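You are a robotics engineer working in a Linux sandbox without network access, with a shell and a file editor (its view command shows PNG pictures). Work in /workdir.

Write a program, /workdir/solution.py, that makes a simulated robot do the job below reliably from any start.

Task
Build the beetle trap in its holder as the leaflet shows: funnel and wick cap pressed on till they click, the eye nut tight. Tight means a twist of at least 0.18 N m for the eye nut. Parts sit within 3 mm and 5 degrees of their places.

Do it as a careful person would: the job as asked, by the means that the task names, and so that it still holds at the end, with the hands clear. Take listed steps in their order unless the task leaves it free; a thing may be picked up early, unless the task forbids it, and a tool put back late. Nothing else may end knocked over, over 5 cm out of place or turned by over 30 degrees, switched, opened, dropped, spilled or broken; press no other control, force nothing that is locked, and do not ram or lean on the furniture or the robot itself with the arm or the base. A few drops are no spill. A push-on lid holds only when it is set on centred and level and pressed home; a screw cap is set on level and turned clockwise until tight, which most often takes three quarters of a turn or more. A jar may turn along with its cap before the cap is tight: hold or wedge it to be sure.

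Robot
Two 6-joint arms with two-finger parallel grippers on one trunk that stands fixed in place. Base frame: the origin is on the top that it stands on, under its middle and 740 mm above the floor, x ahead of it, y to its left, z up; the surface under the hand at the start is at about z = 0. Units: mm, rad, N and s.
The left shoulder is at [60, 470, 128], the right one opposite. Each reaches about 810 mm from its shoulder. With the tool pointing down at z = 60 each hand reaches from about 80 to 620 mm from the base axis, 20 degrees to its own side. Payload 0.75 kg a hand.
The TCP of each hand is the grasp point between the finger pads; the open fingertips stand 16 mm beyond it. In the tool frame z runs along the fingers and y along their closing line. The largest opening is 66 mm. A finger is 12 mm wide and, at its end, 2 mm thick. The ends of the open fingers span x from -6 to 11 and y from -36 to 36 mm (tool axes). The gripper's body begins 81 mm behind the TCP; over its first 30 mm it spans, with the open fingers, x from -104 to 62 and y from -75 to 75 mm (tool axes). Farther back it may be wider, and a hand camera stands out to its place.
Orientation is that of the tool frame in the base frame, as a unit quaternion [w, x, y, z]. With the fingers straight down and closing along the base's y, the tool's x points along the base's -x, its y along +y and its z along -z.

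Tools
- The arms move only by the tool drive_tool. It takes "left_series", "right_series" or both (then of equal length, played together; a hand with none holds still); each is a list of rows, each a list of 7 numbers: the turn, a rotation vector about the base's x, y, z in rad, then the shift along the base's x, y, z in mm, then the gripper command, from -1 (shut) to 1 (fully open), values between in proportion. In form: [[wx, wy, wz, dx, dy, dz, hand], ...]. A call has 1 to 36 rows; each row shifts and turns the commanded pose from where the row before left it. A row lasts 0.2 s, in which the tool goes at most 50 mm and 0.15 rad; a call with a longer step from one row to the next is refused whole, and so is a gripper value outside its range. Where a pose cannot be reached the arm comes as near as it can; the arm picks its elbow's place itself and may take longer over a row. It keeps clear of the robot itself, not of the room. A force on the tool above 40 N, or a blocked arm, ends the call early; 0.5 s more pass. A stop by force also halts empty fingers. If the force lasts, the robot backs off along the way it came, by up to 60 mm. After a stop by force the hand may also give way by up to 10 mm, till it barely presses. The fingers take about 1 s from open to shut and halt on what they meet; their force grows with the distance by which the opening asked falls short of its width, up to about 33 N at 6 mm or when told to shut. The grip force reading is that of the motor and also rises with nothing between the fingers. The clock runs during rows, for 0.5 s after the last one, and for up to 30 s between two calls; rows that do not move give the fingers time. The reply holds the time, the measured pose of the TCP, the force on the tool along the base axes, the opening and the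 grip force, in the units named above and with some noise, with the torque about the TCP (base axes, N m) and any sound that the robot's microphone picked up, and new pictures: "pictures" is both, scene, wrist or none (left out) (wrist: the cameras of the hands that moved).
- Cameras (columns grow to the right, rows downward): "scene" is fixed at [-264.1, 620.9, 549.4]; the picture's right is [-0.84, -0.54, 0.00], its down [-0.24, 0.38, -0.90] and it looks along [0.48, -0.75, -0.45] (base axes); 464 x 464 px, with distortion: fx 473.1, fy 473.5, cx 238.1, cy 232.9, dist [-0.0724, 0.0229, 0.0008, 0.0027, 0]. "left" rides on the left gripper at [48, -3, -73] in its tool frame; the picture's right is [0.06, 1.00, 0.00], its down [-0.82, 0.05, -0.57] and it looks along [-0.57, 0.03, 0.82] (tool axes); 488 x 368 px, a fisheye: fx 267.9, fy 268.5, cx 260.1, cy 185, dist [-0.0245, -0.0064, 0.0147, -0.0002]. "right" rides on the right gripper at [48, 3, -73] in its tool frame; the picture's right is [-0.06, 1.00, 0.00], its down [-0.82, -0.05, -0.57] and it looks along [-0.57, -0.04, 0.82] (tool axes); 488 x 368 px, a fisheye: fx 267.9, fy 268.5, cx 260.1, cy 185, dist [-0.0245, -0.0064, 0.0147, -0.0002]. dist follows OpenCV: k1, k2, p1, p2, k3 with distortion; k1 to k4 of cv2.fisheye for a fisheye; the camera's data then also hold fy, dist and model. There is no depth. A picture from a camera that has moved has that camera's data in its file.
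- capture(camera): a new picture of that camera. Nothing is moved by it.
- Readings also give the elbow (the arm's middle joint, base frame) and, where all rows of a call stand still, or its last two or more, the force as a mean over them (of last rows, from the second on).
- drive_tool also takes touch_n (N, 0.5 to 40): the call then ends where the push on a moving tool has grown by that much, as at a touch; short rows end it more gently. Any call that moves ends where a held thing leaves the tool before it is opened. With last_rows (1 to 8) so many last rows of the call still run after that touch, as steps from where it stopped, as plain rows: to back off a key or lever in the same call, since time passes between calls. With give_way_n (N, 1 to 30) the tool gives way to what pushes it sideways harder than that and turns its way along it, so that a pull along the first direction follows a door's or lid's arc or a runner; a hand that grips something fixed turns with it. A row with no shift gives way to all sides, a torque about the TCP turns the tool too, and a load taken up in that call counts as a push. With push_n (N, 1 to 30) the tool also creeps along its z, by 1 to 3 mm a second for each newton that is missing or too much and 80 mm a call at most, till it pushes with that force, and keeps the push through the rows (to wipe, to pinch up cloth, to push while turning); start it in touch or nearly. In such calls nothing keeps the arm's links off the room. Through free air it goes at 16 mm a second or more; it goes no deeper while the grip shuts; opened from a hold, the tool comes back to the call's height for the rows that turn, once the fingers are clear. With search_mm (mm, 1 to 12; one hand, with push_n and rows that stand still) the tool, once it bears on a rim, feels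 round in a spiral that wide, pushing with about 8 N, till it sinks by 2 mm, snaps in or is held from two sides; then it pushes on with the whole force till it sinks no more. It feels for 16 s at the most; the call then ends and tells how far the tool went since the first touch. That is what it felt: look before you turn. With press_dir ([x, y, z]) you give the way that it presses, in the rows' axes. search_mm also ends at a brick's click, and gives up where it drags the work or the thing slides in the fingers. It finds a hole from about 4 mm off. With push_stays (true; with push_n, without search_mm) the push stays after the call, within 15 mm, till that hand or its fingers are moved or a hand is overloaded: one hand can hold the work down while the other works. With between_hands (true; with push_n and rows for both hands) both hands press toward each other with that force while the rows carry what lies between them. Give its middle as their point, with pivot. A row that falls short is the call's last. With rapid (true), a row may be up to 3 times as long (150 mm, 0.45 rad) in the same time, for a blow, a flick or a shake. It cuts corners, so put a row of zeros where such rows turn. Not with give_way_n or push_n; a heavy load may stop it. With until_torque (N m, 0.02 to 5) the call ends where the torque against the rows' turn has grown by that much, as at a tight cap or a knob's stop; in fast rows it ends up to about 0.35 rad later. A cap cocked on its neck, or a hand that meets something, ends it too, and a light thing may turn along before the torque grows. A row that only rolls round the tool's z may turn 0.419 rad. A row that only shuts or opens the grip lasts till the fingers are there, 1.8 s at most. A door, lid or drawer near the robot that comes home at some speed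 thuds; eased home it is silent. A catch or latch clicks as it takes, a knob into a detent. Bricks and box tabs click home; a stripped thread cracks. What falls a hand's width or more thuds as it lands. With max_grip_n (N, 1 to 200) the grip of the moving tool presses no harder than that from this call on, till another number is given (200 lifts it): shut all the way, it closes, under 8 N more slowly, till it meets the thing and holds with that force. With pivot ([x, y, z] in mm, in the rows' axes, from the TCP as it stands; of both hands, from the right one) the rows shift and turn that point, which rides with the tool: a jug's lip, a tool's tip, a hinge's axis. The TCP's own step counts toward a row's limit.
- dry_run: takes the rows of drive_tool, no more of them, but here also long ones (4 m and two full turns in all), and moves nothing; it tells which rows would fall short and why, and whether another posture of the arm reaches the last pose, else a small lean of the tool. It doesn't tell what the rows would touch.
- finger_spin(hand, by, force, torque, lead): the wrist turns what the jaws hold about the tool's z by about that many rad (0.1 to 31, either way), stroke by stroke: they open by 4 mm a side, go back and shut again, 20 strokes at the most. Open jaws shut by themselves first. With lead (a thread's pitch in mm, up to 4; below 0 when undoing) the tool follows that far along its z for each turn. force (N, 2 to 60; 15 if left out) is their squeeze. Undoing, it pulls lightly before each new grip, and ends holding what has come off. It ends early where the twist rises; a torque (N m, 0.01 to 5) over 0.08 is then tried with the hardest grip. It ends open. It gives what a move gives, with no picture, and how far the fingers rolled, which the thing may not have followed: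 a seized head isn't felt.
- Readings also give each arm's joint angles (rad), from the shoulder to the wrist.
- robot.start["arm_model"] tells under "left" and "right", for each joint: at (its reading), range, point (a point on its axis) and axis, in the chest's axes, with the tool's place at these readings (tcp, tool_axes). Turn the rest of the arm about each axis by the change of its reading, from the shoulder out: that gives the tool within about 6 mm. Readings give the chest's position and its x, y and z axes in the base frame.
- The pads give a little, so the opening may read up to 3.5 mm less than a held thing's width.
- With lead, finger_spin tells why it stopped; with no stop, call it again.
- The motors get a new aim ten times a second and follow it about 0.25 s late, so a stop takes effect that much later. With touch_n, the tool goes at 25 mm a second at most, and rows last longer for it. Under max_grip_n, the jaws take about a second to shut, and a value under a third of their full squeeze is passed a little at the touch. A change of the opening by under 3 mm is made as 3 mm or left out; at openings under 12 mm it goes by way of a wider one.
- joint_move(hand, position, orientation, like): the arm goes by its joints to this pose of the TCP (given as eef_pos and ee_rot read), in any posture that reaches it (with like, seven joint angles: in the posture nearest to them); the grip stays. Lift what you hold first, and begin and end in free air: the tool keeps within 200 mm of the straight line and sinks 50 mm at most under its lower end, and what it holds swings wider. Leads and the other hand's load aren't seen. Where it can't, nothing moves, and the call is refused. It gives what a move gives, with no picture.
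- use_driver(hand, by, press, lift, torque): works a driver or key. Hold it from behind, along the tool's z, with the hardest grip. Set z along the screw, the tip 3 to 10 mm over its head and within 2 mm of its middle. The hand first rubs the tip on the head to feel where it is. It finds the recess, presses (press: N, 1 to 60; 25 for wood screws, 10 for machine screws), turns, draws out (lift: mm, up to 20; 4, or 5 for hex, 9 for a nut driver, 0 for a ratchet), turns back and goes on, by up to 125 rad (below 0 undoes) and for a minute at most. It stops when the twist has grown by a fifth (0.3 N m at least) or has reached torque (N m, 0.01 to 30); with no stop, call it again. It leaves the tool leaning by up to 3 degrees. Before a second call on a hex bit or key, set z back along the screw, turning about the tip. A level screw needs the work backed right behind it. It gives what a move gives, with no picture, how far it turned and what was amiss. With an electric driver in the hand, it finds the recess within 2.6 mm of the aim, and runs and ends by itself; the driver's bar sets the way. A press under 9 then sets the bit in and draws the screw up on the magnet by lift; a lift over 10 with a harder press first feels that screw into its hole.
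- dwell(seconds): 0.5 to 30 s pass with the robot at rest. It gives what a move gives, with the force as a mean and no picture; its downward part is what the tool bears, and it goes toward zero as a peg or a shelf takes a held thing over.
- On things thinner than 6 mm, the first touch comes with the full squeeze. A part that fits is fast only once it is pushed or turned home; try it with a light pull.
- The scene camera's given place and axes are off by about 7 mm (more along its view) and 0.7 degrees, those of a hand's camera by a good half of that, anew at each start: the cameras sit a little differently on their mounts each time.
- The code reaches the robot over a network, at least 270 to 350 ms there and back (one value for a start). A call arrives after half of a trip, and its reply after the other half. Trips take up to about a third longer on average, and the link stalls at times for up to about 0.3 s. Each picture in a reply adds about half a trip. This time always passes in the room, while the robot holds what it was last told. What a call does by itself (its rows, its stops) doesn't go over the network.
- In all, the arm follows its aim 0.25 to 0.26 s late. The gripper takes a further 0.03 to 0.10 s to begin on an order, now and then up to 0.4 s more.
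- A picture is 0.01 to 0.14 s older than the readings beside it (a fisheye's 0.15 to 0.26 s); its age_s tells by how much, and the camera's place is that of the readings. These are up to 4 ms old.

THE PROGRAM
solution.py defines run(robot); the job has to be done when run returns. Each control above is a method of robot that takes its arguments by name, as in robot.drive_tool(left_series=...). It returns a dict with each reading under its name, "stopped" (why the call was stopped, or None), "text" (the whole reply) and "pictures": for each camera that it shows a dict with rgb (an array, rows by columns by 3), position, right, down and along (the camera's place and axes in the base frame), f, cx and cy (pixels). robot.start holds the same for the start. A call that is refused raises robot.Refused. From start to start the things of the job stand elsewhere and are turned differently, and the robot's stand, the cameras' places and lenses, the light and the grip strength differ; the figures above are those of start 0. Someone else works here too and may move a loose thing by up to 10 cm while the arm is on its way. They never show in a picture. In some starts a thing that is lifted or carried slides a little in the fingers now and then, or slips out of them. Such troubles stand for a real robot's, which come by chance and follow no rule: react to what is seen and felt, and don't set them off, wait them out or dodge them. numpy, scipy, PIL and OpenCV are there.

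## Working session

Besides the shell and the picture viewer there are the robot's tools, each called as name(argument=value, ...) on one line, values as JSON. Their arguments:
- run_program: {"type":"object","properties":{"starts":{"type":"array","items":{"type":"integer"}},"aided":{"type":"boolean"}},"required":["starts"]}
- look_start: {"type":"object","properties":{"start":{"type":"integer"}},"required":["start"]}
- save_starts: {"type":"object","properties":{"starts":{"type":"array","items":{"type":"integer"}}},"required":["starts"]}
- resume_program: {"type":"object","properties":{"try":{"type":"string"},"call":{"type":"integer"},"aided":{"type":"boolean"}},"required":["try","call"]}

Start 0 reads:
t: 0.0
left_eef_pos: [343.5, 88.6, 257.1]
left_ee_rot: [-0.004, 0.0, 1.0, 0.007]
left_wrist_force: [0.3, -0.8, 1.0]
left_torque: [0.05, 0.0, 0.01]
left_grip_width: 66.0
left_gripper_force: 0.0
left_joint angles: [0.932, 0.487, 0.0, 0.775, 0.0, 1.897, 0.93]
left_elbow: [175.0, 315.1, 365.0]
right_eef_pos: [336.5, -249.1, 248.6]
right_ee_rot: [-0.004, -0.001, 1.0, -0.003]
right_wrist_force: [-0.3, -1.5, 0.4]
right_torque: [-0.02, 0.02, -0.03]
right_grip_width: 66.0
right_gripper_force: 0.0
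right_joint angles: [0.674, -0.009, 0.0, 1.515, 0.0, 1.649, 0.672]
right_elbow: [105.0, -433.9, 428.9]
chest position: [0.0, -0.2, 128.0]
chest axes: [[1.0, 0.0004, 0.0], [-0.0004, 1.0, 0.0], [0.0, 0.0, 1.0]]
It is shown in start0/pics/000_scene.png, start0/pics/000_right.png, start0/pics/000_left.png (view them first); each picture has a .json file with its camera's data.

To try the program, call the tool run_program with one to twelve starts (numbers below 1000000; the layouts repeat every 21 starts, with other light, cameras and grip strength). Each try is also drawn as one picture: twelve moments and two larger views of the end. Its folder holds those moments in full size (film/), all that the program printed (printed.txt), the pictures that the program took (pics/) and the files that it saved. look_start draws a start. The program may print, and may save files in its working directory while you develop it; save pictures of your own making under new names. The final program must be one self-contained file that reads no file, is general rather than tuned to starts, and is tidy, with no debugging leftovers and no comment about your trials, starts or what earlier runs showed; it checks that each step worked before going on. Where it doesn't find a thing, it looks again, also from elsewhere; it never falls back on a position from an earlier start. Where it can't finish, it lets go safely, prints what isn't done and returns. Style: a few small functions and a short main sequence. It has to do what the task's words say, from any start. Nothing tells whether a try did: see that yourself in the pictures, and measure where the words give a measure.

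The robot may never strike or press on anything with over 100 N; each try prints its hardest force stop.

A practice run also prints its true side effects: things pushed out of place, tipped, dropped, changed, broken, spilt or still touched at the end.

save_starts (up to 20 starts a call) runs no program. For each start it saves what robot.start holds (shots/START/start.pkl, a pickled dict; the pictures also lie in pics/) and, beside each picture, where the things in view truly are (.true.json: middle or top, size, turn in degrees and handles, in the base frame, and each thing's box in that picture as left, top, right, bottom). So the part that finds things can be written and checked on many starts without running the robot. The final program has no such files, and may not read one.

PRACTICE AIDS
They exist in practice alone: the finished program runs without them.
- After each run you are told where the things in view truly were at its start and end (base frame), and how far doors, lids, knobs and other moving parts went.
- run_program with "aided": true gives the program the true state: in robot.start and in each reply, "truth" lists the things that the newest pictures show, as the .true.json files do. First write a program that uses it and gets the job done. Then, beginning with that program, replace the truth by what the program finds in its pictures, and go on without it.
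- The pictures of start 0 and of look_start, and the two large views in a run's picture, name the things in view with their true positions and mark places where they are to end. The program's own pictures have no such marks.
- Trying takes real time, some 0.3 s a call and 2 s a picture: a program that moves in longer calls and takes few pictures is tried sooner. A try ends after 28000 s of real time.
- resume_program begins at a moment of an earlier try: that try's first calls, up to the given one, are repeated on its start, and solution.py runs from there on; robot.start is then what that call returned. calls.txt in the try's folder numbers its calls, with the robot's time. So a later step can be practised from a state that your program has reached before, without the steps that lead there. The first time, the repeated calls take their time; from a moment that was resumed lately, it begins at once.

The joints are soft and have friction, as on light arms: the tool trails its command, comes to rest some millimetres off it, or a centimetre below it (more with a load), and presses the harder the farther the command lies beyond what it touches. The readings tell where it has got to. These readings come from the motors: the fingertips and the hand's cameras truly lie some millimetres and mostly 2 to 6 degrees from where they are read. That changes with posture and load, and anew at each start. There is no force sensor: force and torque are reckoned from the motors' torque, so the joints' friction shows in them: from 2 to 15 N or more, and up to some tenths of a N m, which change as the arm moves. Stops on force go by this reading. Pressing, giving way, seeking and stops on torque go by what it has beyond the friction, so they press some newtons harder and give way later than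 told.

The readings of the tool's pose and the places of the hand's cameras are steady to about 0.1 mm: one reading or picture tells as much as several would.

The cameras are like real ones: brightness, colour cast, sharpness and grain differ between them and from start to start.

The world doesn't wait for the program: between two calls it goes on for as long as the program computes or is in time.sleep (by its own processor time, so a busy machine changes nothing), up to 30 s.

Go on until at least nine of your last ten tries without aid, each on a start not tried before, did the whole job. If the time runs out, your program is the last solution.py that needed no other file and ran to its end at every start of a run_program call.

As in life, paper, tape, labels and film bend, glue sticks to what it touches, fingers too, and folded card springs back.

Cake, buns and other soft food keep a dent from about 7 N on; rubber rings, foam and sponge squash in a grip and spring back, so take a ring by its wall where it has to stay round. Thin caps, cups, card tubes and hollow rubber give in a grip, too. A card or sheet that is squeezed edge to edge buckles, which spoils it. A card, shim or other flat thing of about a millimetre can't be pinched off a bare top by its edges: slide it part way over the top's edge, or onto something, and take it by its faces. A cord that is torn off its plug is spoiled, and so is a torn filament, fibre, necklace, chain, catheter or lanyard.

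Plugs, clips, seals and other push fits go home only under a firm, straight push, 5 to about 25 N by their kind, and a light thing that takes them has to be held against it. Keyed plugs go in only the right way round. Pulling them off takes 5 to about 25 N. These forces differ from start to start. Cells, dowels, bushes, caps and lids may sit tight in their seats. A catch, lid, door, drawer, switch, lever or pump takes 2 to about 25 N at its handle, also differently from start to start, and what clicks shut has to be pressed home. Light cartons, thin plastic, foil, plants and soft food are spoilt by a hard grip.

```bash
cd /workdir; ls -laR . | head -50; cat start0/pics/*.json; nproc; free -g; python3 -V
```

```text
.:
total 16
drwxr-xr-x  4 agent agent 4096 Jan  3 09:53 .
drwxr-xr-x 22 root  root  4096 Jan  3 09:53 ..
drwxr-xr-x  2 agent agent 4096 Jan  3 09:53 pics
drwxr-xr-x  3 agent agent 4096 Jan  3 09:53 start0

./pics:
total 8
drwxr-xr-x 2 agent agent 4096 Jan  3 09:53 .
drwxr-xr-x 4 agent agent 4096 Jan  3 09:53 ..

./start0:
total 12
drwxr-xr-x 3 agent agent 4096 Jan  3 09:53 .
drwxr-xr-x 4 agent agent 4096 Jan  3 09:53 ..
drwxr-xr-x 2 agent agent 4096 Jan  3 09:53 pics

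./start0/pics:
total 872
drwxr-xr-x 2 agent agent   4096 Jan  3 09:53 .
drwxr-xr-x 3 agent agent   4096 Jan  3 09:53 ..
-rw-r--r-- 1 agent agent    268 Jan  1  1970 000_left.json
-rw-r--r-- 1 agent agent 280510 Jan  1  1970 000_left.png
-rw-r--r-- 1 agent agent    276 Jan  1  1970 000_right.json
-rw-r--r-- 1 agent agent 282645 Jan  1  1970 000_right.png
-rw-r--r-- 1 agent agent    275 Jan  1  1970 000_scene.json
-rw-r--r-- 1 agent agent 300488 Jan  1  1970 000_scene.png
{"position": [296.0, 85.9, 331.4], "right": [-0.0597, 0.9981, 0.0143], "down": [0.8221, 0.041, 0.568], "along": [0.5663, 0.0456, -0.823], "f": 267.9, "cx": 260.1, "cy": 185.0, "fy": 268.5, "dist": [-0.0245, -0.0064, 0.0147, -0.0002], "model": "fisheye", "age_s": 0.16}{"position": [290.0, -245.7, 321.8], "right": [0.0579, 0.9983, -0.0078], "down": [0.8223, -0.0432, 0.5674], "along": [0.5662, -0.0392, -0.8234], "f": 267.9, "cx": 260.1, "cy": 185.0, "fy": 268.5, "dist": [-0.0245, -0.0064, 0.0147, -0.0002], "model": "fisheye", "age_s": 0.239}{"position": [-264.1, 620.9, 549.4], "right": [-0.8433, -0.5375, 0.0], "down": [-0.2396, 0.3758, -0.8952], "along": [0.4812, -0.7549, -0.4457], "f": 473.1, "cx": 238.1, "cy": 232.9, "fy": 473.5, "dist": [-0.0724, 0.0229, 0.0008, 0.0027, 0], "model": "radial", "age_s": 0.099}2
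               total        used        free      shared  buff/cache   available
Mem:               3           0           3           0           0           3
Swap:              0           0           0
Python 3.13.15
```

View /workdir/start0/pics/000_scene.png

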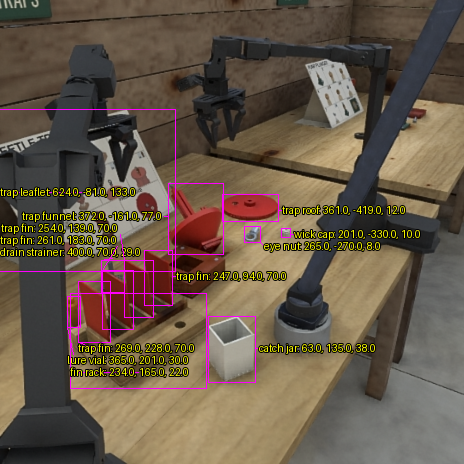

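View /workdir/start0/pics/000_right.png

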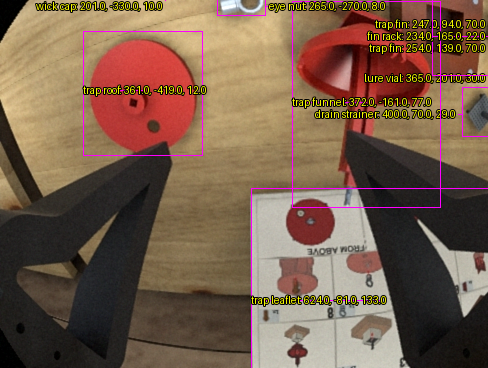

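View /workdir/start0/pics/000_left.png

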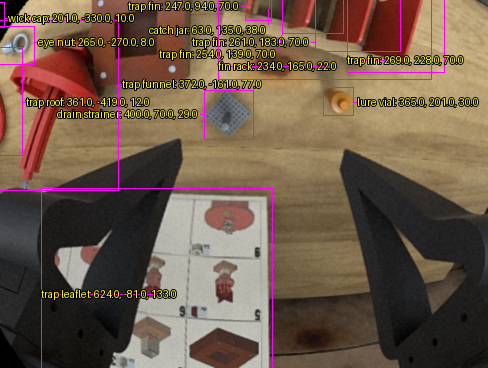

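save_starts(starts=[0,1,2,3,4,5,6,7,8,9,10,11,12,13,14,15,16,17,18,19])

```text
shots/0: start.pkl, pics/000_scene.true.json, pics/000_right.true.json, pics/000_left.true.json
shots/1: start.pkl, pics/000_scene.true.json, pics/000_right.true.json, pics/000_left.true.json
shots/2: start.pkl, pics/000_scene.true.json, pics/000_right.true.json, pics/000_left.true.json
shots/3: start.pkl, pics/000_scene.true.json, pics/000_right.true.json, pics/000_left.true.json
shots/4: start.pkl, pics/000_scene.true.json, pics/000_right.true.json, pics/000_left.true.json
shots/5: start.pkl, pics/000_scene.true.json, pics/000_right.true.json, pics/000_left.true.json
shots/6: start.pkl, pics/000_scene.true.json, pics/000_right.true.json, pics/000_left.true.json
shots/7: start.pkl, pics/000_scene.true.json, pics/000_right.true.json, pics/000_left.true.json
shots/8: start.pkl, pics/000_scene.true.json, pics/000_right.true.json, pics/000_left.true.json
shots/9: start.pkl, pics/000_scene.true.json, pics/000_right.true.json, pics/000_left.true.json
shots/10: start.pkl, pics/000_scene.true.json, pics/000_right.true.json, pics/000_left.true.json
shots/11: start.pkl, pics/000_scene.true.json, pics/000_right.true.json, pics/000_left.true.json
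shots/12: start.pkl, pics/000_scene.true.json, pics/000_right.true.json, pics/000_left.true.json
shots/13: start.pkl, pics/000_scene.true.json, pics/000_right.true.json, pics/000_left.true.json
shots/14: start.pkl, pics/000_scene.true.json, pics/000_right.true.json, pics/000_left.true.json
shots/15: start.pkl, pics/000_scene.true.json, pics/000_right.true.json, pics/000_left.true.json
shots/16: start.pkl, pics/000_scene.true.json, pics/000_right.true.json, pics/000_left.true.json
shots/17: start.pkl, pics/000_scene.true.json, pics/000_right.true.json, pics/000_left.true.json
shots/18: start.pkl, pics/000_scene.true.json, pics/000_right.true.json, pics/000_left.true.json
shots/19: start.pkl, pics/000_scene.true.json, pics/000_right.true.json, pics/000_left.true.json
```

look_start(start=1)

```text
t: 0.0
left_eef_pos: [352.6, 40.8, 221.1]
left_ee_rot: [-0.004, 0.0, 1.0, 0.006]
left_wrist_force: [-2.5, 3.5, -2.4]
left_torque: [-0.03, -0.09, 0.0]
left_grip_width: 66.0
left_gripper_force: 0.1
left_joint angles: [0.972, 0.71, 0.0, 0.504, 0.0, 1.939, 0.972]
left_elbow: [195.9, 271.0, 317.0]
right_eef_pos: [318.3, -271.6, 283.7]
right_ee_rot: [-0.005, -0.001, 1.0, -0.004]
right_wrist_force: [0.4, -0.2, -0.6]
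right_torque: [0.0, 0.01, -0.02]
right_grip_width: 66.0
right_gripper_force: 0.0
right_joint angles: [0.654, -0.089, 0.0, 1.487, 0.0, 1.756, 0.653]
right_elbow: [85.9, -450.1, 431.9]
chest position: [-0.0, 0.0, 128.0]
chest axes: [[1.0, 0.0, 0.0], [0.0, 1.0, 0.0], [0.0, 0.0, 1.0]]
pictures: runs/002_start1/pics/000_scene.png, runs/002_start1/pics/000_right.png, runs/002_start1/pics/000_left.png
```

```bash
cd /workdir; ls -R shots/0 runs; cat shots/0/pics/*.true.json; python3 -c "
import pickle
d=pickle.load(open('shots/0/start.pkl','rb'))
for k,v in d.items():
    if k=='pictures':
        for c,p in v.items(): print(c,{a:(b if a!='rgb' else b.shape) for a,b in p.items()})
    else: print(k,repr(v))
"; pip list 2>/dev/null
```

```text
runs:
002_start1

runs/002_start1:
pics

runs/002_start1/pics:
000_left.json
000_left.png
000_right.json
000_right.png
000_scene.json
000_scene.png

shots/0:
pics
start.pkl

shots/0/pics:
000_left.json
000_left.png
000_left.true.json
000_right.json
000_right.png
000_right.true.json
000_scene.json
000_scene.png
000_scene.true.json
{"time_s": 0.0, "things": [{"name": "catch jar", "centre": [63.0, 135.0, 38.0], "size": [54.0, 54.0, 75.0], "yaw": 152.0, "tilt": 0, "foot_top_z": [0.0, 75.0], "box": [272, -116, 320, -98]}, {"name": "drain strainer", "centre": [400.0, 70.0, 29.0], "size": [45.0, 45.0, 58.0], "yaw": 140.0, "tilt": 0, "foot_top_z": [0.0, 58.0], "box": [204, 90, 253, 139]}, {"name": "trap fin", "centre": [269.0, 228.0, 70.0], "size": [66.0, 3.0, 124.0], "yaw": -9.0, "tilt": 0, "foot_top_z": [8.0, 132.0], "box": [347, -21, 444, 72]}, {"name": "trap fin", "centre": [261.0, 183.0, 70.0], "size": [66.0, 3.0, 124.0], "yaw": -9.0, "tilt": 0, "foot_top_z": [8.0, 132.0], "box": [315, -38, 400, 51]}, {"name": "trap fin", "centre": [254.0,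 139.0, 70.0], "size": [66.0, 3.0, 124.0], "yaw": -9.0, "tilt": 0, "foot_top_z": [8.0, 132.0], "box": [282, -52, 343, 33]}, {"name": "trap fin", "centre": [247.0, 94.0, 70.0], "size": [66.0, 3.0, 124.0], "yaw": -9.0, "tilt": 0, "foot_top_z": [8.0, 132.0], "box": [245, -64, 271, 20]}, {"name": "trap roof", "centre": [361.0, -419.0, 12.0], "size": [157.0, 157.0, 24.0], "yaw": 63.0, "tilt": 0, "foot_top_z": [0.0, 24.0], "box": [-39, 47, 22, 155]}, {"name": "lure vial", "centre": [365.0, 201.0, 30.0], "size": [26.0, 26.0, 60.0], "yaw": -74.0, "tilt": 0, "foot_top_z": [0.0, 60.0], "box": [323, 87, 353, 115]}, {"name": "trap funnel", "centre": [372.0, -161.0, 77.0], "size": [136.0, 136.0, 198.0], "yaw": 162.0, "tilt": 54, "foot_top_z": [-36.0, 190.0], "box": [-2, 20, 118, 190]}, {"name": "eye nut", "centre": [265.0, -270.0, 8.0], "size": [35.0, 20.0, 51.0], "yaw": -174.0, "tilt": 104, "foot_top_z": [-8.0, 24.0], "box": [-3, 26, 34, 64]}, {"name": "wick cap", "centre": [201.0, -330.0, 10.0], "size": [22.0, 22.0, 19.0], "yaw": -147.0, "tilt": 0, "foot_top_z": [0.0, 19.0], "box": [-13, 2, 4, 27]}, {"name": "fin rack", "centre": [234.0, 165.0, 22.0], "size": [190.0, 140.0, 44.0], "yaw": -99.0, "tilt": 0, "foot_top_z": [0.0, 44.0], "box": [218, -80, 431, 79]}, {"name": "trap leaflet", "centre": [624.0, -81.0, 133.0], "size": [420.0, 193.0, 265.0], "yaw": -90.0, "tilt": 0, "foot_top_z": [0.0, 265.0], "box": [41, 188, 272, 406]}]}{"time_s": 0.0, "things": [{"name": "catch jar", "centre": [63.0, 135.0, 38.0], "size": [54.0, 54.0, 75.0], "yaw": 152.0, "tilt": 0, "foot_top_z": [0.0, 75.0]}, {"name": "drain strainer", "centre": [400.0, 70.0, 29.0], "size": [45.0, 45.0, 58.0], "yaw": 140.0, "tilt": 0, "foot_top_z": [0.0, 58.0], "box": [462, 87, 505, 136]}, {"name": "trap fin", "centre": [269.0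, 228.0, 70.0], "size": [66.0, 3.0, 124.0], "yaw": -9.0, "tilt": 0, "foot_top_z": [8.0, 132.0]}, {"name": "trap fin", "centre": [261.0, 183.0, 70.0], "size": [66.0, 3.0, 124.0], "yaw": -9.0, "tilt": 0, "foot_top_z": [8.0, 132.0]}, {"name": "trap fin", "centre": [254.0, 139.0, 70.0], "size": [66.0, 3.0, 124.0], "yaw": -9.0, "tilt": 0, "foot_top_z": [8.0, 132.0], "box": [530, 41, 543, 57]}, {"name": "trap fin", "centre": [247.0, 94.0, 70.0], "size": [66.0, 3.0, 124.0], "yaw": -9.0, "tilt": 0, "foot_top_z": [8.0, 132.0], "box": [496, -11, 542, 55]}, {"name": "trap roof", "centre": [361.0, -419.0, 12.0], "size": [157.0, 157.0, 24.0], "yaw": 63.0, "tilt": 0, "foot_top_z": [0.0, 24.0], "box": [83, 31, 202, 155]}, {"name": "lure vial", "centre": [365.0, 201.0, 30.0], "size": [26.0, 26.0, 60.0], "yaw": -74.0, "tilt": 0, "foot_top_z": [0.0, 60.0], "box": [525, 89, 556, 118]}, {"name": "trap funnel", "centre": [372.0, -161.0, 77.0], "size": [136.0, 136.0, 198.0], "yaw": 162.0, "tilt": 54, "foot_top_z": [-36.0, 190.0], "box": [292, 1, 440, 207]}, {"name": "eye nut", "centre": [265.0, -270.0, 8.0], "size": [35.0, 20.0, 51.0], "yaw": -174.0, "tilt": 104, "foot_top_z": [-8.0, 24.0], "box": [217, -12, 265, 15]}, {"name": "wick cap", "centre": [201.0, -330.0, 10.0], "size": [22.0, 22.0, 19.0], "yaw": -147.0, "tilt": 0, "foot_top_z": [0.0, 19.0], "box": [169, -50, 197, -26]}, {"name": "fin rack", "centre": [234.0, 165.0, 22.0], "size": [190.0, 140.0, 44.0], "yaw": -99.0, "tilt": 0, "foot_top_z": [0.0, 44.0], "box": [432, -82, 548, 75]}, {"name": "trap leaflet", "centre": [624.0, -81.0, 133.0], "size": [420.0, 193.0, 265.0], "yaw": -90.0, "tilt": 0, "foot_top_z": [0.0, 265.0], "box": [251, 188, 511, 407]}]}{"time_s": 0.0, "things": [{"name": "catch jar", "centre": [63.0, 135.0, 38.0], "size":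 [54.0, 54.0, 75.0], "yaw": 152.0, "tilt": 0, "foot_top_z": [0.0, 75.0], "box": [208, 316, 255, 382]}, {"name": "drain strainer", "centre": [400.0, 70.0, 29.0], "size": [45.0, 45.0, 58.0], "yaw": 140.0, "tilt": 0, "foot_top_z": [0.0, 58.0], "box": [101, 260, 124, 292]}, {"name": "trap fin", "centre": [269.0, 228.0, 70.0], "size": [66.0, 3.0, 124.0], "yaw": -9.0, "tilt": 0, "foot_top_z": [8.0, 132.0], "box": [78, 281, 110, 342]}, {"name": "trap fin", "centre": [261.0, 183.0, 70.0], "size": [66.0, 3.0, 124.0], "yaw": -9.0, "tilt": 0, "foot_top_z": [8.0, 132.0], "box": [102, 270, 133, 329]}, {"name": "trap fin", "centre": [254.0, 139.0, 70.0], "size": [66.0, 3.0, 124.0], "yaw": -9.0, "tilt": 0, "foot_top_z": [8.0, 132.0], "box": [124, 260, 153, 317]}, {"name": "trap fin", "centre": [247.0, 94.0, 70.0], "size": [66.0, 3.0, 124.0], "yaw": -9.0, "tilt": 0, "foot_top_z": [8.0, 132.0], "box": [144, 250, 172, 305]}, {"name": "trap roof", "centre": [361.0, -419.0, 12.0], "size": [157.0, 157.0, 24.0], "yaw": 63.0, "tilt": 0, "foot_top_z": [0.0, 24.0], "box": [222, 194, 278, 221]}, {"name": "lure vial", "centre": [365.0, 201.0, 30.0], "size": [26.0, 26.0, 60.0], "yaw": -74.0, "tilt": 0, "foot_top_z": [0.0, 60.0], "box": [67, 296, 80, 327]}, {"name": "trap funnel", "centre": [372.0, -161.0, 77.0], "size": [136.0, 136.0, 198.0], "yaw": 162.0, "tilt": 54, "foot_top_z": [-36.0, 190.0], "box": [168, 183, 223, 254]}, {"name": "eye nut", "centre": [265.0, -270.0, 8.0], "size": [35.0, 20.0, 51.0], "yaw": -174.0, "tilt": 104, "foot_top_z": [-8.0, 24.0], "box": [244, 226, 260, 242]}, {"name": "wick cap", "centre": [201.0, -330.0, 10.0], "size": [22.0, 22.0, 19.0], "yaw": -147.0, "tilt": 0, "foot_top_z": [0.0, 19.0], "box": [281, 228, 290, 237]}, {"name": "fin rack", "centre": [234.0, 165.0, 22.0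], "size": [190.0, 140.0, 44.0], "yaw": -99.0, "tilt": 0, "foot_top_z": [0.0, 44.0], "box": [70, 293, 206, 388]}, {"name": "trap leaflet", "centre": [624.0, -81.0, 133.0], "size": [420.0, 193.0, 265.0], "yaw": -90.0, "tilt": 0, "foot_top_z": [0.0, 265.0], "box": [-5, 109, 175, 271]}]}stopped None
text 't: 0.0\nleft_eef_pos: [343.5, 88.6, 257.1]\nleft_ee_rot: [-0.004, 0.0, 1.0, 0.007]\nleft_wrist_force: [0.3, -0.8, 1.0]\nleft_torque: [0.05, 0.0, 0.01]\nleft_grip_width: 66.0\nleft_gripper_force: 0.0\nleft_joint angles: [0.932, 0.487, 0.0, 0.775, 0.0, 1.897, 0.93]\nleft_elbow: [175.0, 315.1, 365.0]\nright_eef_pos: [336.5, -249.1, 248.6]\nright_ee_rot: [-0.004, -0.001, 1.0, -0.003]\nright_wrist_force: [-0.3, -1.5, 0.4]\nright_torque: [-0.02, 0.02, -0.03]\nright_grip_width: 66.0\nright_gripper_force: 0.0\nright_joint angles: [0.674, -0.009, 0.0, 1.515, 0.0, 1.649, 0.672]\nright_elbow: [105.0, -433.9, 428.9]\nchest position: [0.0, -0.2, 128.0]\nchest axes: [[1.0, 0.0004, 0.0], [-0.0004, 1.0, 0.0], [0.0, 0.0, 1.0]]'
t 0.0
left_eef_pos [343.5, 88.6, 257.1]
left_ee_rot [-0.004, 0.0, 1.0, 0.007]
left_wrist_force [0.3, -0.8, 1.0]
left_torque [0.05, 0.0, 0.01]
left_grip_width 66.0
left_gripper_force 0.0
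left_joint angles [0.932, 0.487, 0.0, 0.775, 0.0, 1.897, 0.93]
left_elbow [175.0, 315.1, 365.0]
right_eef_pos [336.5, -249.1, 248.6]
right_ee_rot [-0.004, -0.001, 1.0, -0.003]
right_wrist_force [-0.3, -1.5, 0.4]
right_torque [-0.02, 0.02, -0.03]
right_grip_width 66.0
right_gripper_force 0.0
right_joint angles [0.674, -0.009, 0.0, 1.515, 0.0, 1.649, 0.672]
right_elbow [105.0, -433.9, 428.9]
chest position [0.0, -0.2, 128.0]
chest axes [[1.0, 0.0004, 0.0], [-0.0004, 1.0, 0.0], [0.0, 0.0, 1.0]]
scene {'position': array([-264.1,  620.9,  549.4]), 'right': array([-0.8433, -0.5375,  0.    ]), 'down': array([-0.2396,  0.3758, -0.8952]), 'along': array([ 0.4812, -0.7549, -0.4457]), 'f': 473.1, 'cx': 238.1, 'cy': 232.9, 'fy': 473.5, 'dist': array([-0.0724,  0.0229,  0.0008,  0.0027,  0.    ]), 'model': 'radial', 'age_s': 0.099, 'rgb': (464, 464, 3)}
right {'position': array([ 290. , -245.7,  321.8]), 'right': array([ 0.0579,  0.9983, -0.0078]), 'down': array([ 0.8223, -0.0432,  0.5674]), 'along': array([ 0.5662, -0.0392, -0.8234]), 'f': 267.9, 'cx': 260.1, 'cy': 185.0, 'fy': 268.5, 'dist': array([-0.0245, -0.0064,  0.0147, -0.0002]), 'model': 'fisheye', 'age_s': 0.239, 'rgb': (368, 488, 3)}
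left {'position': array([296. ,  85.9, 331.4]), 'right': array([-0.0597,  0.9981,  0.0143]), 'down': array([0.8221, 0.041 , 0.568 ]), 'along': array([ 0.5663,  0.0456, -0.823 ]), 'f': 267.9, 'cx': 260.1, 'cy': 185.0, 'fy': 268.5, 'dist': array([-0.0245, -0.0064,  0.0147, -0.0002]), 'model': 'fisheye', 'age_s': 0.16, 'rgb': (368, 488, 3)}
arm_model {'left': {'at': [0.93166, 0.48625, 0.0, 0.77458, 0.0, 1.89735, 0.93009], 'range': [[-3.05433, 3.05433], [-1.81514, 1.22173], [0.0, 0.0], [0.03491, 3.10669], [-3.05433, 3.05433], [-1.8326, 2.19911], [-3.05433, 3.05433]], 'point': [[60.0, 470.0, -48.0], [60.0, 470.0, 0.0], [60.0, 470.0, 0.0], [175.0, 315.2, 237.4], [288.6, 162.3, 298.5], [345.4, 85.9, 329.0], [344.4, 87.3, 224.2]], 'axis': [[0.0, 0.0, -1.0], [0.8027, 0.5964, 0.0], [0.0, 0.0, 0.0], [0.8027, 0.5964, 0.0], [-0.568, 0.7644, -0.3051], [0.8026, 0.5965, 0.0001], [0.0098, -0.0133, 0.9999]], 'slides': [False, False, False, False, False, False, False], 'tcp': [343.5, 88.5, 129.2], 'tool_axes': [[-1.0, 0.0008, 0.009], [0.0009, 0.9999, 0.0133], [-0.009, 0.0133, -0.9999]]}, 'right': {'at': [0.67405, -0.00873, 0.0, 1.51425, 0.00035, 1.64881, 0.6723], 'range': [[-3.05433, 3.05433], [-1.81514, 1.22173], [0.0, 0.0], [0.03491, 3.10669], [-3.05433, 3.05433], [-1.8326, 2.19911], [-3.05433, 3.05433]], 'point': [[60.0, -470.0, -48.0], [60.0, -470.0, 0.0], [60.0, -470.0, 0.0], [104.5, -434.5, 300.5], [260.4, -309.9, 313.6], [338.4, -247.6, 320.1], [337.3, -248.4, 215.4]], 'axis': [[0.0, 0.0, 1.0], [-0.6241, 0.7813, 0.0], [0.0, 0.0, 0.0], [-0.6241, 0.7813, 0.0], [0.7797, 0.6228, 0.0653], [-0.6241, 0.7813, 0.0004], [-0.0102, -0.0077, -0.9999]], 'slides': [False, False, False, False, False, False, False], 'tcp': [336.4, -249.2, 120.4], 'tool_axes': [[-1.0, -0.0009, 0.0095], [-0.001, 1.0,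 -0.0076], [-0.0094, -0.0077, -0.9999]]}}
```

View /workdir/runs/002_start1/pics/000_scene.png

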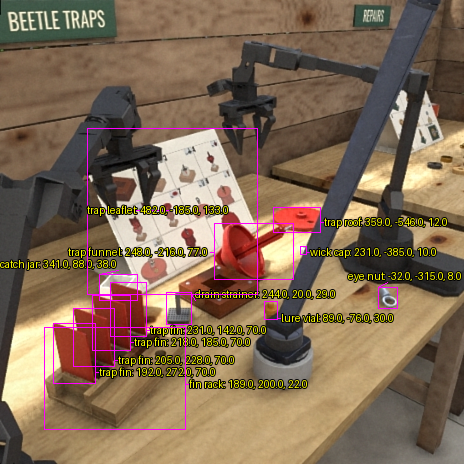

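```bash
cd /workdir; cat > tab.py <<'E'
import json,glob,pickle
for s in range(21):
    th={}
    try:
      for c in ['scene','left','right']:
        for t in json.load(open(f'shots/{s}/pics/000_{c}.true.json'))['things']:
            th[(t['name'],tuple(t['centre']))]=t
    except Exception as e: continue
    d=pickle.load(open(f'shots/{s}/start.pkl','rb'))
    print('---',s,d['left_eef_pos'],d['right_eef_pos'],d['pictures']['scene']['position'],d['chest position'], d['arm_model']['left']['point'][0])
    for k in sorted(th):
        t=th[k];print('  ',t['name'],[int(x) for x in t['centre']],[int(x) for x in t['size']],t['yaw'],t['tilt'],{a:b for a,b in t.items() if a not in('name','centre','size','yaw','tilt','box','foot_top_z')} or '')
E
python3 tab.py | head -150
python3 -c "
from PIL import Image
import pickle,numpy as np
for g in range(3):
  ims=[pickle.load(open(f'shots/{s}/start.pkl','rb'))['pictures']['scene']['rgb'] for s in range(g*6,g*6+6)]
  Image.fromarray(np.vstack([np.hstack(ims[:3]),np.hstack(ims[3:])])).save(f'm{g}.png')
"
```

```text
--- 0 [343.5, 88.6, 257.1] [336.5, -249.1, 248.6] [-264.1  620.9  549.4] [0.0, -0.2, 128.0] [60.0, 470.0, -48.0]
   catch jar [63, 135, 38] [54, 54, 75] 152.0 0 
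   drain strainer [400, 70, 29] [45, 45, 58] 140.0 0 
   eye nut [265, -270, 8] [35, 20, 51] -174.0 104 
   fin rack [234, 165, 22] [190, 140, 44] -99.0 0 
   lure vial [365, 201, 30] [26, 26, 60] -74.0 0 
   trap fin [247, 94, 70] [66, 3, 124] -9.0 0 
   trap fin [254, 139, 70] [66, 3, 124] -9.0 0 
   trap fin [261, 183, 70] [66, 3, 124] -9.0 0 
   trap fin [269, 228, 70] [66, 3, 124] -9.0 0 
   trap funnel [372, -161, 77] [136, 136, 198] 162.0 54 
   trap leaflet [624, -81, 133] [420, 193, 265] -90.0 0 
   trap roof [361, -419, 12] [157, 157, 24] 63.0 0 
   wick cap [201, -330, 10] [22, 22, 19] -147.0 0 
--- 1 [352.6, 40.8, 221.1] [318.3, -271.6, 283.7] [-392.   543.9  552.5] [-0.0, 0.0, 128.0] [60.0, 470.0, -48.0]
   catch jar [341, 88, 38] [54, 54, 75] 120.0 0 
   drain strainer [244, 20, 29] [45, 45, 58] 43.0 0 
   eye nut [-32, -315, 8] [35, 20, 51] -123.0 104 
   fin rack [189, 200, 22] [190, 140, 44] -73.0 0 
   lure vial [89, -76, 30] [26, 26, 60] -81.0 0 
   trap fin [192, 272, 70] [66, 3, 124] 17.0 0 
   trap fin [205, 228, 70] [66, 3, 124] 17.0 0 
   trap fin [218, 185, 70] [66, 3, 124] 17.0 0 
   trap fin [231, 142, 70] [66, 3, 124] 17.0 0 
   trap funnel [248, -216, 77] [136, 136, 198] 24.0 54 
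   trap leaflet [482, -185, 133] [420, 193, 265] -85.0 0 
   trap roof [359, -546, 12] [157, 157, 24] -149.0 0 
   wick cap [231, -385, 10] [22, 22, 19] 23.0 0 
--- 2 [395.9, 469.6, 256.9] [284.9, -352.0, 260.9] [-457.4  677.1  471.2] [0.1, 0.1, 128.2] [60.0, 470.0, -48.0]
   catch jar [174, -129, 38] [54, 54, 75] 69.0 0 
   drain strainer [359, 244, 29] [45, 45, 58] -9.0 0 
   eye nut [467, -287, 8] [35, 20, 51] 43.0 104 
   lure vial [105, -19, 30] [26, 26, 60] -98.0 0 
   trap fin [331, 122, 70] [66, 3, 124] 2.0 0 
   trap fin [332, 77, 70] [66, 3, 124] 2.0 0 
   trap fin [334, 32, 70] [66, 3, 124] 2.0 0 
   trap fin [335, -13, 70] [66, 3, 124] 2.0 0 
   trap funnel [290, -310, 99] [136, 136, 198] -90.0 0 
   trap roof [304, -524, 12] [157, 157, 24] -41.0 0 
   wick cap [163, -321, 10] [22, 22, 19] 110.0 0 
--- 3 [344.3, 86.4, 221.8] [322.9, -146.2, 243.9] [-400.2 1828.3 1037.8] [0.0, -0.0, 127.9] [60.0, 470.0, -48.0]
   catch jar [138, 282, 38] [54, 54, 75] 58.0 0 
   drain strainer [403, 235, 29] [45, 45, 58] 92.0 0 
   eye nut [408, -200, 8] [35, 20, 51] 133.0 104 
   fin rack [281, 163, 22] [190, 140, 44] -93.0 0 
   lure vial [372, 0, 30] [26, 26, 60] -58.0 0 
   trap fin [302, 95, 70] [66, 3, 124] -3.0 0 
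   trap fin [304, 140, 70] [66, 3, 124] -3.0 0 
   trap fin [306, 185, 70] [66, 3, 124] -3.0 0 
   trap fin [308, 230, 70] [66, 3, 124] -3.0 0 
   trap funnel [152, -46, 77] [136, 136, 198] 151.0 54 
   trap leaflet [576, 77, 133] [420, 193, 265] -91.0 0 
   trap roof [288, -394, 12] [157, 157, 24] 100.0 0 
   wick cap [152, -349, 10] [22, 22, 19] 2.0 0 
--- 4 [394.8, 469.7, 203.1] [347.0, -375.8, 309.8] [ 93.5 996.5 356.8] [-0.0, -0.2, 128.2] [60.0, 470.0, -48.0]
   catch jar [150, -61, 38] [54, 54, 75] -49.0 0 
   drain strainer [391, -234, 29] [45, 45, 58] 94.0 0 
   eye nut [332, -328, 8] [35, 20, 51] 72.0 104 
   fin rack [256, 122, 22] [190, 140, 44] -116.0 0 
   lure vial [409, 54, 30] [26, 26, 60] -53.0 0 
   trap fin [247, 51, 70] [66, 3, 124] -26.0 0 
   trap fin [267, 92, 70] [66, 3, 124] -26.0 0 
   trap fin [287, 132, 70] [66, 3, 124] -26.0 0 
   trap fin [307, 172, 70] [66, 3, 124] -26.0 0 
   trap funnel [16, -216, 77] [136, 136, 198] 156.0 54 
   trap leaflet [589, -196, 133] [420, 193, 265] -100.0 0 
   trap roof [357, -613, 12] [157, 157, 24] 30.0 0 
   wick cap [409, -359, 10] [22, 22, 19] 132.0 0 
--- 5 [396.2, 470.7, 265.0] [302.7, -379.7, 270.3] [-1172.  -1097.    595.9] [-0.0, 0.1, 128.0] [60.0, 470.0, -48.0]
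   catch jar [108, -156, 38] [54, 54, 75] -155.0 0 
   drain strainer [103, -69, 29] [45, 45, 58] -78.0 0 
   eye nut [145, -239, 8] [35, 20, 51] -17.0 104 
   fin rack [289, 123, 22] [190, 140, 44] -102.0 0 
   lure vial [166, 108, 30] [26, 26, 60] -24.0 0 
   trap fin [298, 52, 70] [66, 3, 124] -12.0 0 
   trap fin [308, 96, 70] [66, 3, 124] -12.0 0 
   trap fin [317, 140, 70] [66, 3, 124] -12.0 0 
   trap fin [327, 184, 70] [66, 3, 124] -12.0 0 
   trap funnel [403, -207, 77] [136, 136, 198] -74.0 54 
   trap leaflet [635, -143, 133] [420, 193, 265] -100.0 0 
   trap roof [322, -400, 12] [157, 157, 24] 81.0 0 
   wick cap [234, -599, 10] [22, 22, 19] -23.0 0 
--- 6 [290.3, -1.1, 221.5] [287.1, -415.1, 253.6] [ -137.6 -1059.8   501.6] [-0.1, -0.1, 128.0] [60.0, 470.0, -48.0]
   catch jar [166, -38, 38] [54, 54, 75] 152.0 0 
   drain strainer [437, -287, 29] [45, 45, 58] 54.0 0 
   eye nut [170, -326, 8] [35, 20, 51] -142.0 104 
   fin rack [341, 97, 22] [190, 140, 44] -67.0 0 
   lure vial [453, -177, 30] [26, 26, 60] -136.0 0 
   trap fin [337, 169, 70] [66, 3, 124] 23.0 0 
   trap fin [355, 127, 70] [66, 3, 124] 23.0 0 
   trap fin [372, 86, 70] [66, 3, 124] 23.0 0 
   trap fin [390, 44, 70] [66, 3, 124] 23.0 0 
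   trap funnel [169, -208, 77] [136, 136, 198] 144.0 54 
   trap leaflet [617, -174, 133] [420, 193, 265] -95.0 0 
   trap roof [367, -545, 12] [157, 157, 24] -119.0 0 
   wick cap [193, -566, 10] [22, 22, 19] 110.0 0 
--- 7 [348.9, 66.4, 248.7] [315.8, -161.3, 249.3] [-384.8  534.9  364.4] [0.0, 0.1, 128.1] [60.0, 470.0, -48.0]
   catch jar [405, 216, 38] [54, 54, 75] -41.0 0 
   drain strainer [354, -200, 29] [45, 45, 58] -22.0 0 
   eye nut [369, -71, 8] [35, 20, 51] 172.0 104 
   fin rack [146, 145, 22] [190, 140, 44] -101.0 0 
   lure vial [288, 104, 30] [26, 26, 60] 103.0 0 
   trap fin [156, 74, 70] [66, 3, 124] -11.0 0 
   trap fin [165, 118, 70] [66, 3, 124] -11.0 0 
   trap fin [174, 162, 70] [66, 3, 124] -11.0 0 
   trap fin [183, 207, 70] [66, 3, 124] -11.0 0 
   trap funnel [230, -209, 77] [136, 136, 198] 7.0 54 
   trap leaflet [601, -154, 133] [420, 193, 265] -86.0 0 
   trap roof [362, -457, 12] [157, 157, 24] 93.0 0 
   wick cap [185, -103, 10] [22, 22, 19] 69.0 0 
--- 8 [290.2, 0.1, 221.0] [278.7, -420.0, 340.8] [-698.6 -987.1  517.8] [0.1, 0.2, 128.0] [60.0, 470.0, -48.0]
   catch jar [423, -52, 38] [54, 54, 75] 56.0 0 
   drain strainer [410, 158, 29] [45, 45, 58] -168.0 0 
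   eye nut [51, -299, 8] [35, 20, 51] 80.0 104 
   fin rack [235, 126, 22] [190, 140, 44] -75.0 0 
   lure vial [156, -83, 30] [26, 26, 60] -160.0 0 
   trap fin [241, 198, 70] [66, 3, 124] 15.0 0 
   trap fin [252, 154, 70] [66, 3, 124] 15.0 0 
   trap fin [264, 110, 70] [66, 3, 124] 15.0 0 
   trap fin [275, 67, 70] [66, 3, 124] 15.0 0 
   trap funnel [197, -283, 77] [136, 136, 198] -76.0 54 
   trap leaflet [609, -192, 133] [420, 193, 265] -100.0 0 
   trap roof [340, -486, 12] [157, 157, 24] -162.0 0 
   wick cap [181, -400, 10] [22, 22, 19] 101.0 0 
--- 9 [396.2, 469.8, 250.8] [385.9, -377.4, 255.3] [  257.5 -1408.9   388.1] [-0.0, -0.2, 128.1] [60.0, 470.0, -48.0]
   catch jar [190, -19, 38] [54, 54, 75] -56.0 0 
   drain strainer [429, -190, 29] [45, 45, 58] -130.0 0 
   eye nut [268, -320, 8] [35, 20, 51] 0.0 104 
   lure vial [144, 227, 30] [26, 26, 60] 122.0 0 
   trap fin [358, 14, 70] [66, 3, 124] -34.0 0 
   trap fin [383, 51, 70] [66, 3, 124] -34.0 0 
   trap fin [408, 89, 70] [66, 3, 124] -34.0 0 
   trap fin [432, 126, 70] [66, 3, 124] -34.0 0 
   trap funnel [106, -222, 77] [136, 136, 198] 3.0 54 
   trap leaflet [639, -139, 133] [420, 193, 265] -78.0 0 
   trap roof [261, -488, 12] [157, 157, 24] 71.0 0 
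   wick cap [234, -237, 10] [22, 22, 19] 151.0 0 
--- 10 [279.6, 77.4, 270.1] [384.7, -238.4, 223.4] [-924.9 1567.9  966. ] [-0.2, -0.1, 128.1] [60.0, 470.0, -48.0]
   catch jar [403, 284, 38] [54, 54, 75] 170.0 0 
   drain strainer [182, -33, 29] [45, 45, 58] 134.0 0 
   eye nut [111, -331, 8] [35, 20, 51] -114.0 104 
   fin rack [167, 166, 22] [190, 140, 44] -101.0 0 
   lure vial [274, -47, 38] [26, 26, 60] 29.0 0 
   trap fin [178, 95, 70] [66, 3, 124] -11.0 0 
   trap fin [187, 139, 70] [66, 3, 124] -11.0 0 
   trap fin [195, 183, 70] [66, 3, 124] -11.0 0 
   trap fin [203, 228, 70] [66, 3, 124] -11.0 0 
   trap funnel [248, -158, 78] [136, 136, 198] 165.0 63 
   trap leaflet [613, -19, 133] [420, 193, 265] -86.0 0 
   trap roof [333, -397, 12] [157, 157, 24] -74.0 0 
```

View /workdir/m0.png

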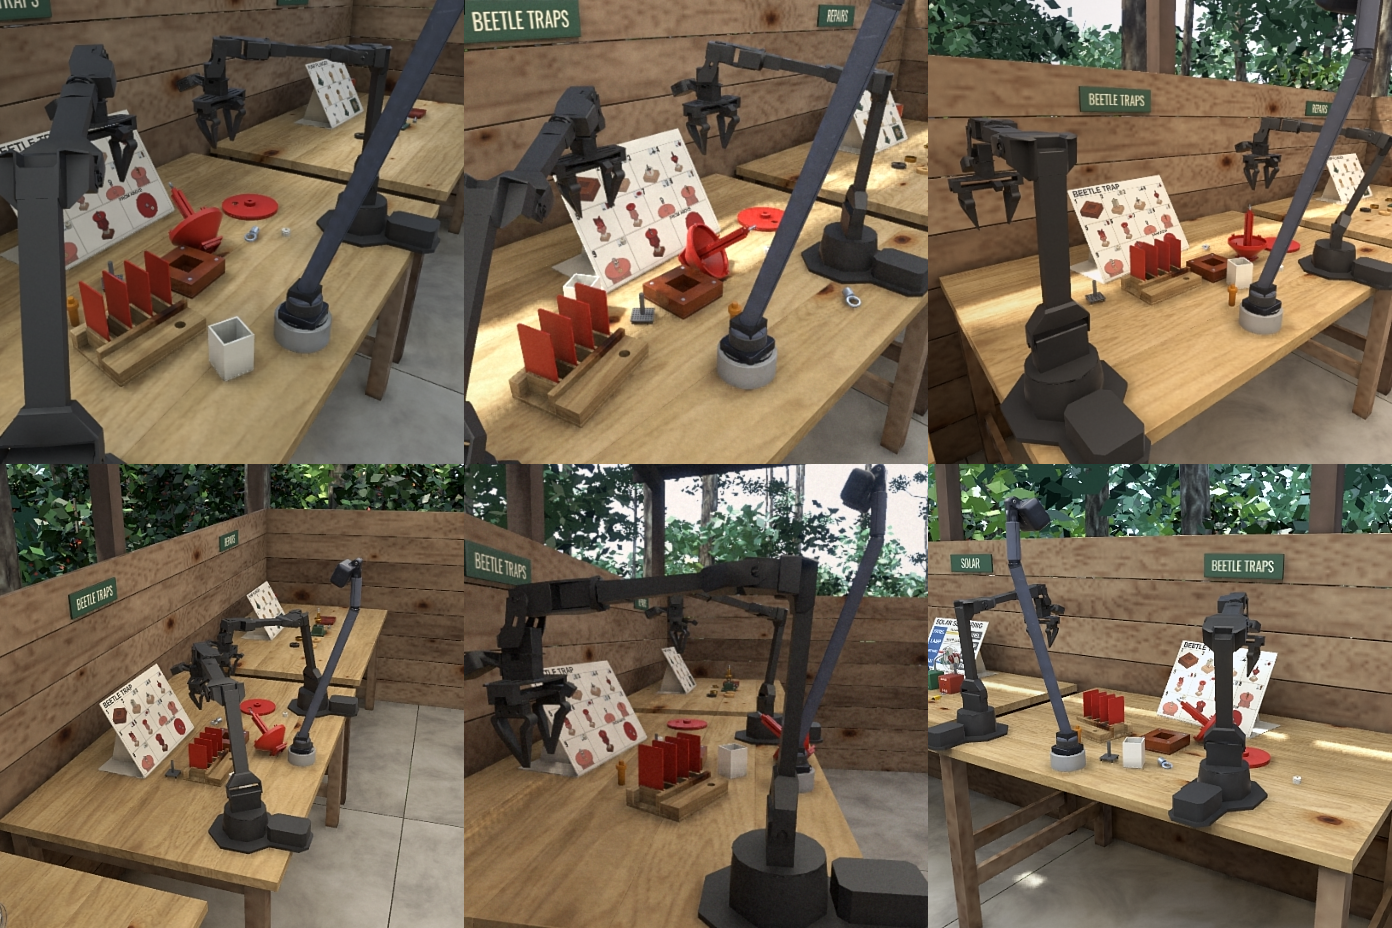

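save_starts(starts=[20])

```text
shots/20: start.pkl, pics/000_scene.true.json, pics/000_right.true.json, pics/000_left.true.json
```

```bash
cd /workdir; python3 tab.py | tail -n +150 | grep -v "trap fin"
```

```text
   trap roof [333, -397, 12] [157, 157, 24] -74.0 0 
   wick cap [166, -185, 10] [22, 22, 19] 132.0 0 
--- 11 [396.4, 469.7, 289.3] [306.3, -376.0, 293.5] [-577.8  627.5  507.8] [0.2, 0.1, 128.0] [60.0, 470.0, -48.0]
   catch jar [320, -213, 38] [54, 54, 75] -121.0 0 
   drain strainer [333, -43, 29] [45, 45, 58] 116.0 0 
   eye nut [112, -311, 8] [35, 20, 51] -111.0 104 
   lure vial [173, 24, 30] [26, 26, 60] -137.0 0 
   trap funnel [87, -159, 99] [136, 136, 198] -88.0 1 
   trap leaflet [495, -28, 133] [420, 193, 265] -90.0 0 
   trap roof [403, -478, 12] [157, 157, 24] 161.0 0 
   wick cap [151, -608, 10] [22, 22, 19] 42.0 0 
--- 12 [395.0, 470.4, 203.6] [299.8, -411.3, 326.7] [-501.   640.4  458.2] [-0.1, 0.1, 127.8] [60.0, 470.0, -48.0]
   catch jar [171, -14, 38] [54, 54, 75] -132.0 0 
   drain strainer [358, -42, 29] [45, 45, 58] -78.0 0 
   eye nut [91, -50, 8] [35, 20, 51] 2.0 104 
   fin rack [270, 168, 22] [190, 140, 44] -89.0 0 
   lure vial [162, 126, 30] [26, 26, 60] 93.0 0 
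   trap funnel [317, -256, 77] [136, 136, 198] -29.0 54 
   trap leaflet [514, -193, 133] [420, 193, 265] -90.0 0 
   trap roof [257, -511, 12] [157, 157, 24] -175.0 0 
   wick cap [104, -354, 10] [22, 22, 19] 86.0 0 
--- 13 [395.3, 469.6, 203.7] [282.5, -309.3, 328.6] [-1576.4 -1551.3   829.5] [0.0, 0.1, 127.9] [60.0, 470.0, -48.0]
   catch jar [216, -6, 38] [54, 54, 75] -110.0 0 
   drain strainer [172, 75, 29] [45, 45, 58] -157.0 0 
   eye nut [223, -490, 8] [35, 20, 51] -5.0 104 
   fin rack [398, 137, 22] [190, 140, 44] -70.0 0 
   lure vial [294, -34, 30] [26, 26, 60] -57.0 0 
   trap funnel [69, -239, 77] [136, 136, 198] 126.0 54 
   trap leaflet [616, -219, 133] [420, 193, 265] -104.0 0 
   trap roof [360, -620, 12] [157, 157, 24] -17.0 0 
   wick cap [313, -397, 10] [22, 22, 19] 97.0 0 
--- 14 [395.1, 469.6, 204.7] [297.1, -403.1, 329.7] [ -18.7 -364.3 1131.6] [0.1, -0.1, 127.8] [60.0, 470.0, -48.0]
   catch jar [170, -232, 38] [54, 54, 75] 29.0 0 
   drain strainer [117, 182, 29] [45, 45, 58] -24.0 0 
   eye nut [243, -337, 8] [35, 20, 51] 94.0 104 
   fin rack [297, 129, 22] [190, 140, 44] -89.0 0 
   lure vial [461, -30, 30] [26, 26, 60] 15.0 0 
   trap funnel [414, -166, 77] [136, 136, 198] 69.0 54 
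   trap roof [253, -531, 12] [157, 157, 24] -13.0 0 
   wick cap [388, -347, 10] [22, 22, 19] 70.0 0 
--- 15 [395.3, 469.5, 204.1] [326.5, -431.3, 307.5] [-1157.2 -1289.    741.9] [-0.2, -0.0, 128.0] [60.0, 470.0, -48.0]
   catch jar [76, -230, 38] [54, 54, 75] 14.0 0 
   drain strainer [125, -136, 29] [45, 45, 58] -12.0 0 
   eye nut [239, -221, 8] [35, 20, 51] -128.0 104 
   fin rack [322, 140, 22] [190, 140, 44] -59.0 0 
   lure vial [159, 52, 30] [26, 26, 60] -122.0 0 
   trap funnel [309, -358, 77] [136, 136, 198] 167.0 54 
   trap roof [486, -571, 12] [157, 157, 24] -100.0 0 
   wick cap [354, -579, 10] [22, 22, 19] 126.0 0 
--- 16 [395.4, 469.3, 218.9] [440.7, -396.5, 222.6] [-411.1  763.3  470.2] [0.0, -0.0, 127.9] [60.0, 470.0, -48.0]
   catch jar [96, -20, 38] [54, 54, 75] -38.0 0 
   drain strainer [428, -90, 29] [45, 45, 58] 108.0 0 
   fin rack [368, 138, 22] [190, 140, 44] -124.0 0 
   lure vial [143, 181, 30] [26, 26, 60] -149.0 0 
   trap funnel [207, -259, 77] [136, 136, 198] -165.0 54 
   trap leaflet [633, -110, 133] [420, 193, 265] -82.0 0 
   trap roof [389, -526, 12] [157, 157, 24] 11.0 0 
   wick cap [360, -227, 10] [22, 22, 19] 141.0 0 
--- 17 [290.0, 12.7, 221.3] [270.0, -320.2, 351.5] [185.8 764.2 443.8] [-0.1, -0.1, 127.9] [60.0, 470.0, -48.0]
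   catch jar [131, -114, 38] [54, 54, 75] -74.0 0 
   drain strainer [374, 109, 29] [45, 45, 58] 65.0 0 
   eye nut [134, -343, 8] [35, 20, 51] -140.0 104 
   fin rack [196, 185, 22] [190, 140, 44] -118.0 0 
   lure vial [425, 276, 30] [26, 26, 60] -51.0 0 
   trap funnel [410, -268, 77] [136, 136, 198] -88.0 54 
   trap leaflet [651, -163, 133] [420, 193, 265] -102.0 0 
   trap roof [321, -498, 12] [157, 157, 24] -100.0 0 
   wick cap [176, -191, 10] [22, 22, 19] -75.0 0 
--- 18 [395.5, 469.7, 239.1] [331.1, -368.2, 245.0] [-492.7  703.   530.4] [-0.1, -0.0, 128.1] [60.0, 470.0, -48.0]
   catch jar [126, 5, 38] [54, 54, 75] 122.0 0 
   drain strainer [205, -320, 29] [45, 45, 58] 94.0 0 
   eye nut [189, -390, 8] [35, 20, 51] 139.0 104 
   fin rack [312, 107, 22] [190, 140, 44] -104.0 0 
   lure vial [355, -116, 30] [26, 26, 60] -28.0 0 
   trap funnel [325, -361, 77] [136, 136, 198] -100.0 54 
   trap leaflet [565, -63, 133] [420, 193, 265] -91.0 0 
   trap roof [441, -538, 12] [157, 157, 24] -144.0 0 
   wick cap [-1, -329, 10] [22, 22, 19] -48.0 0 
--- 19 [396.1, 469.7, 279.9] [345.7, -468.2, 285.6] [-502.3 -662.5  562.3] [0.1, -0.1, 128.0] [60.0, 470.0, -48.0]
   catch jar [253, -18, 38] [54, 54, 75] 4.0 0 
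   drain strainer [391, 33, 29] [45, 45, 58] -150.0 0 
   eye nut [176, -273, 8] [35, 20, 51] -57.0 104 
   fin rack [233, 174, 22] [190, 140, 44] -87.0 0 
   lure vial [83, -215, 30] [26, 26, 60] -2.0 0 
   trap funnel [284, -268, 77] [136, 136, 198] -179.0 54 
   trap roof [331, -549, 12] [157, 157, 24] -67.0 0 
   wick cap [232, -392, 10] [22, 22, 19] 7.0 0 
--- 20 [394.9, 470.1, 203.8] [303.5, -349.2, 330.8] [-1714.2 -1891.   1301.6] [0.1, 0.2, 128.0] [60.0, 470.0, -48.0]
   catch jar [163, -26, 38] [54, 54, 75] 90.0 0 
   drain strainer [428, 33, 29] [45, 45, 58] -60.0 0 
   eye nut [169, -108, 8] [35, 20, 51] -135.0 104 
   fin rack [267, 173, 22] [190, 140, 44] -91.0 0 
   lure vial [242, -3, 30] [26, 26, 60] -130.0 0 
   trap funnel [190, -265, 77] [136, 136, 198] -176.0 54 
   trap leaflet [608, -162, 133] [420, 193, 265] -94.0 0 
   trap roof [264, -531, 12] [157, 157, 24] 97.0 0 
   wick cap [387, -242, 10] [22, 22, 19] -143.0 0 
```

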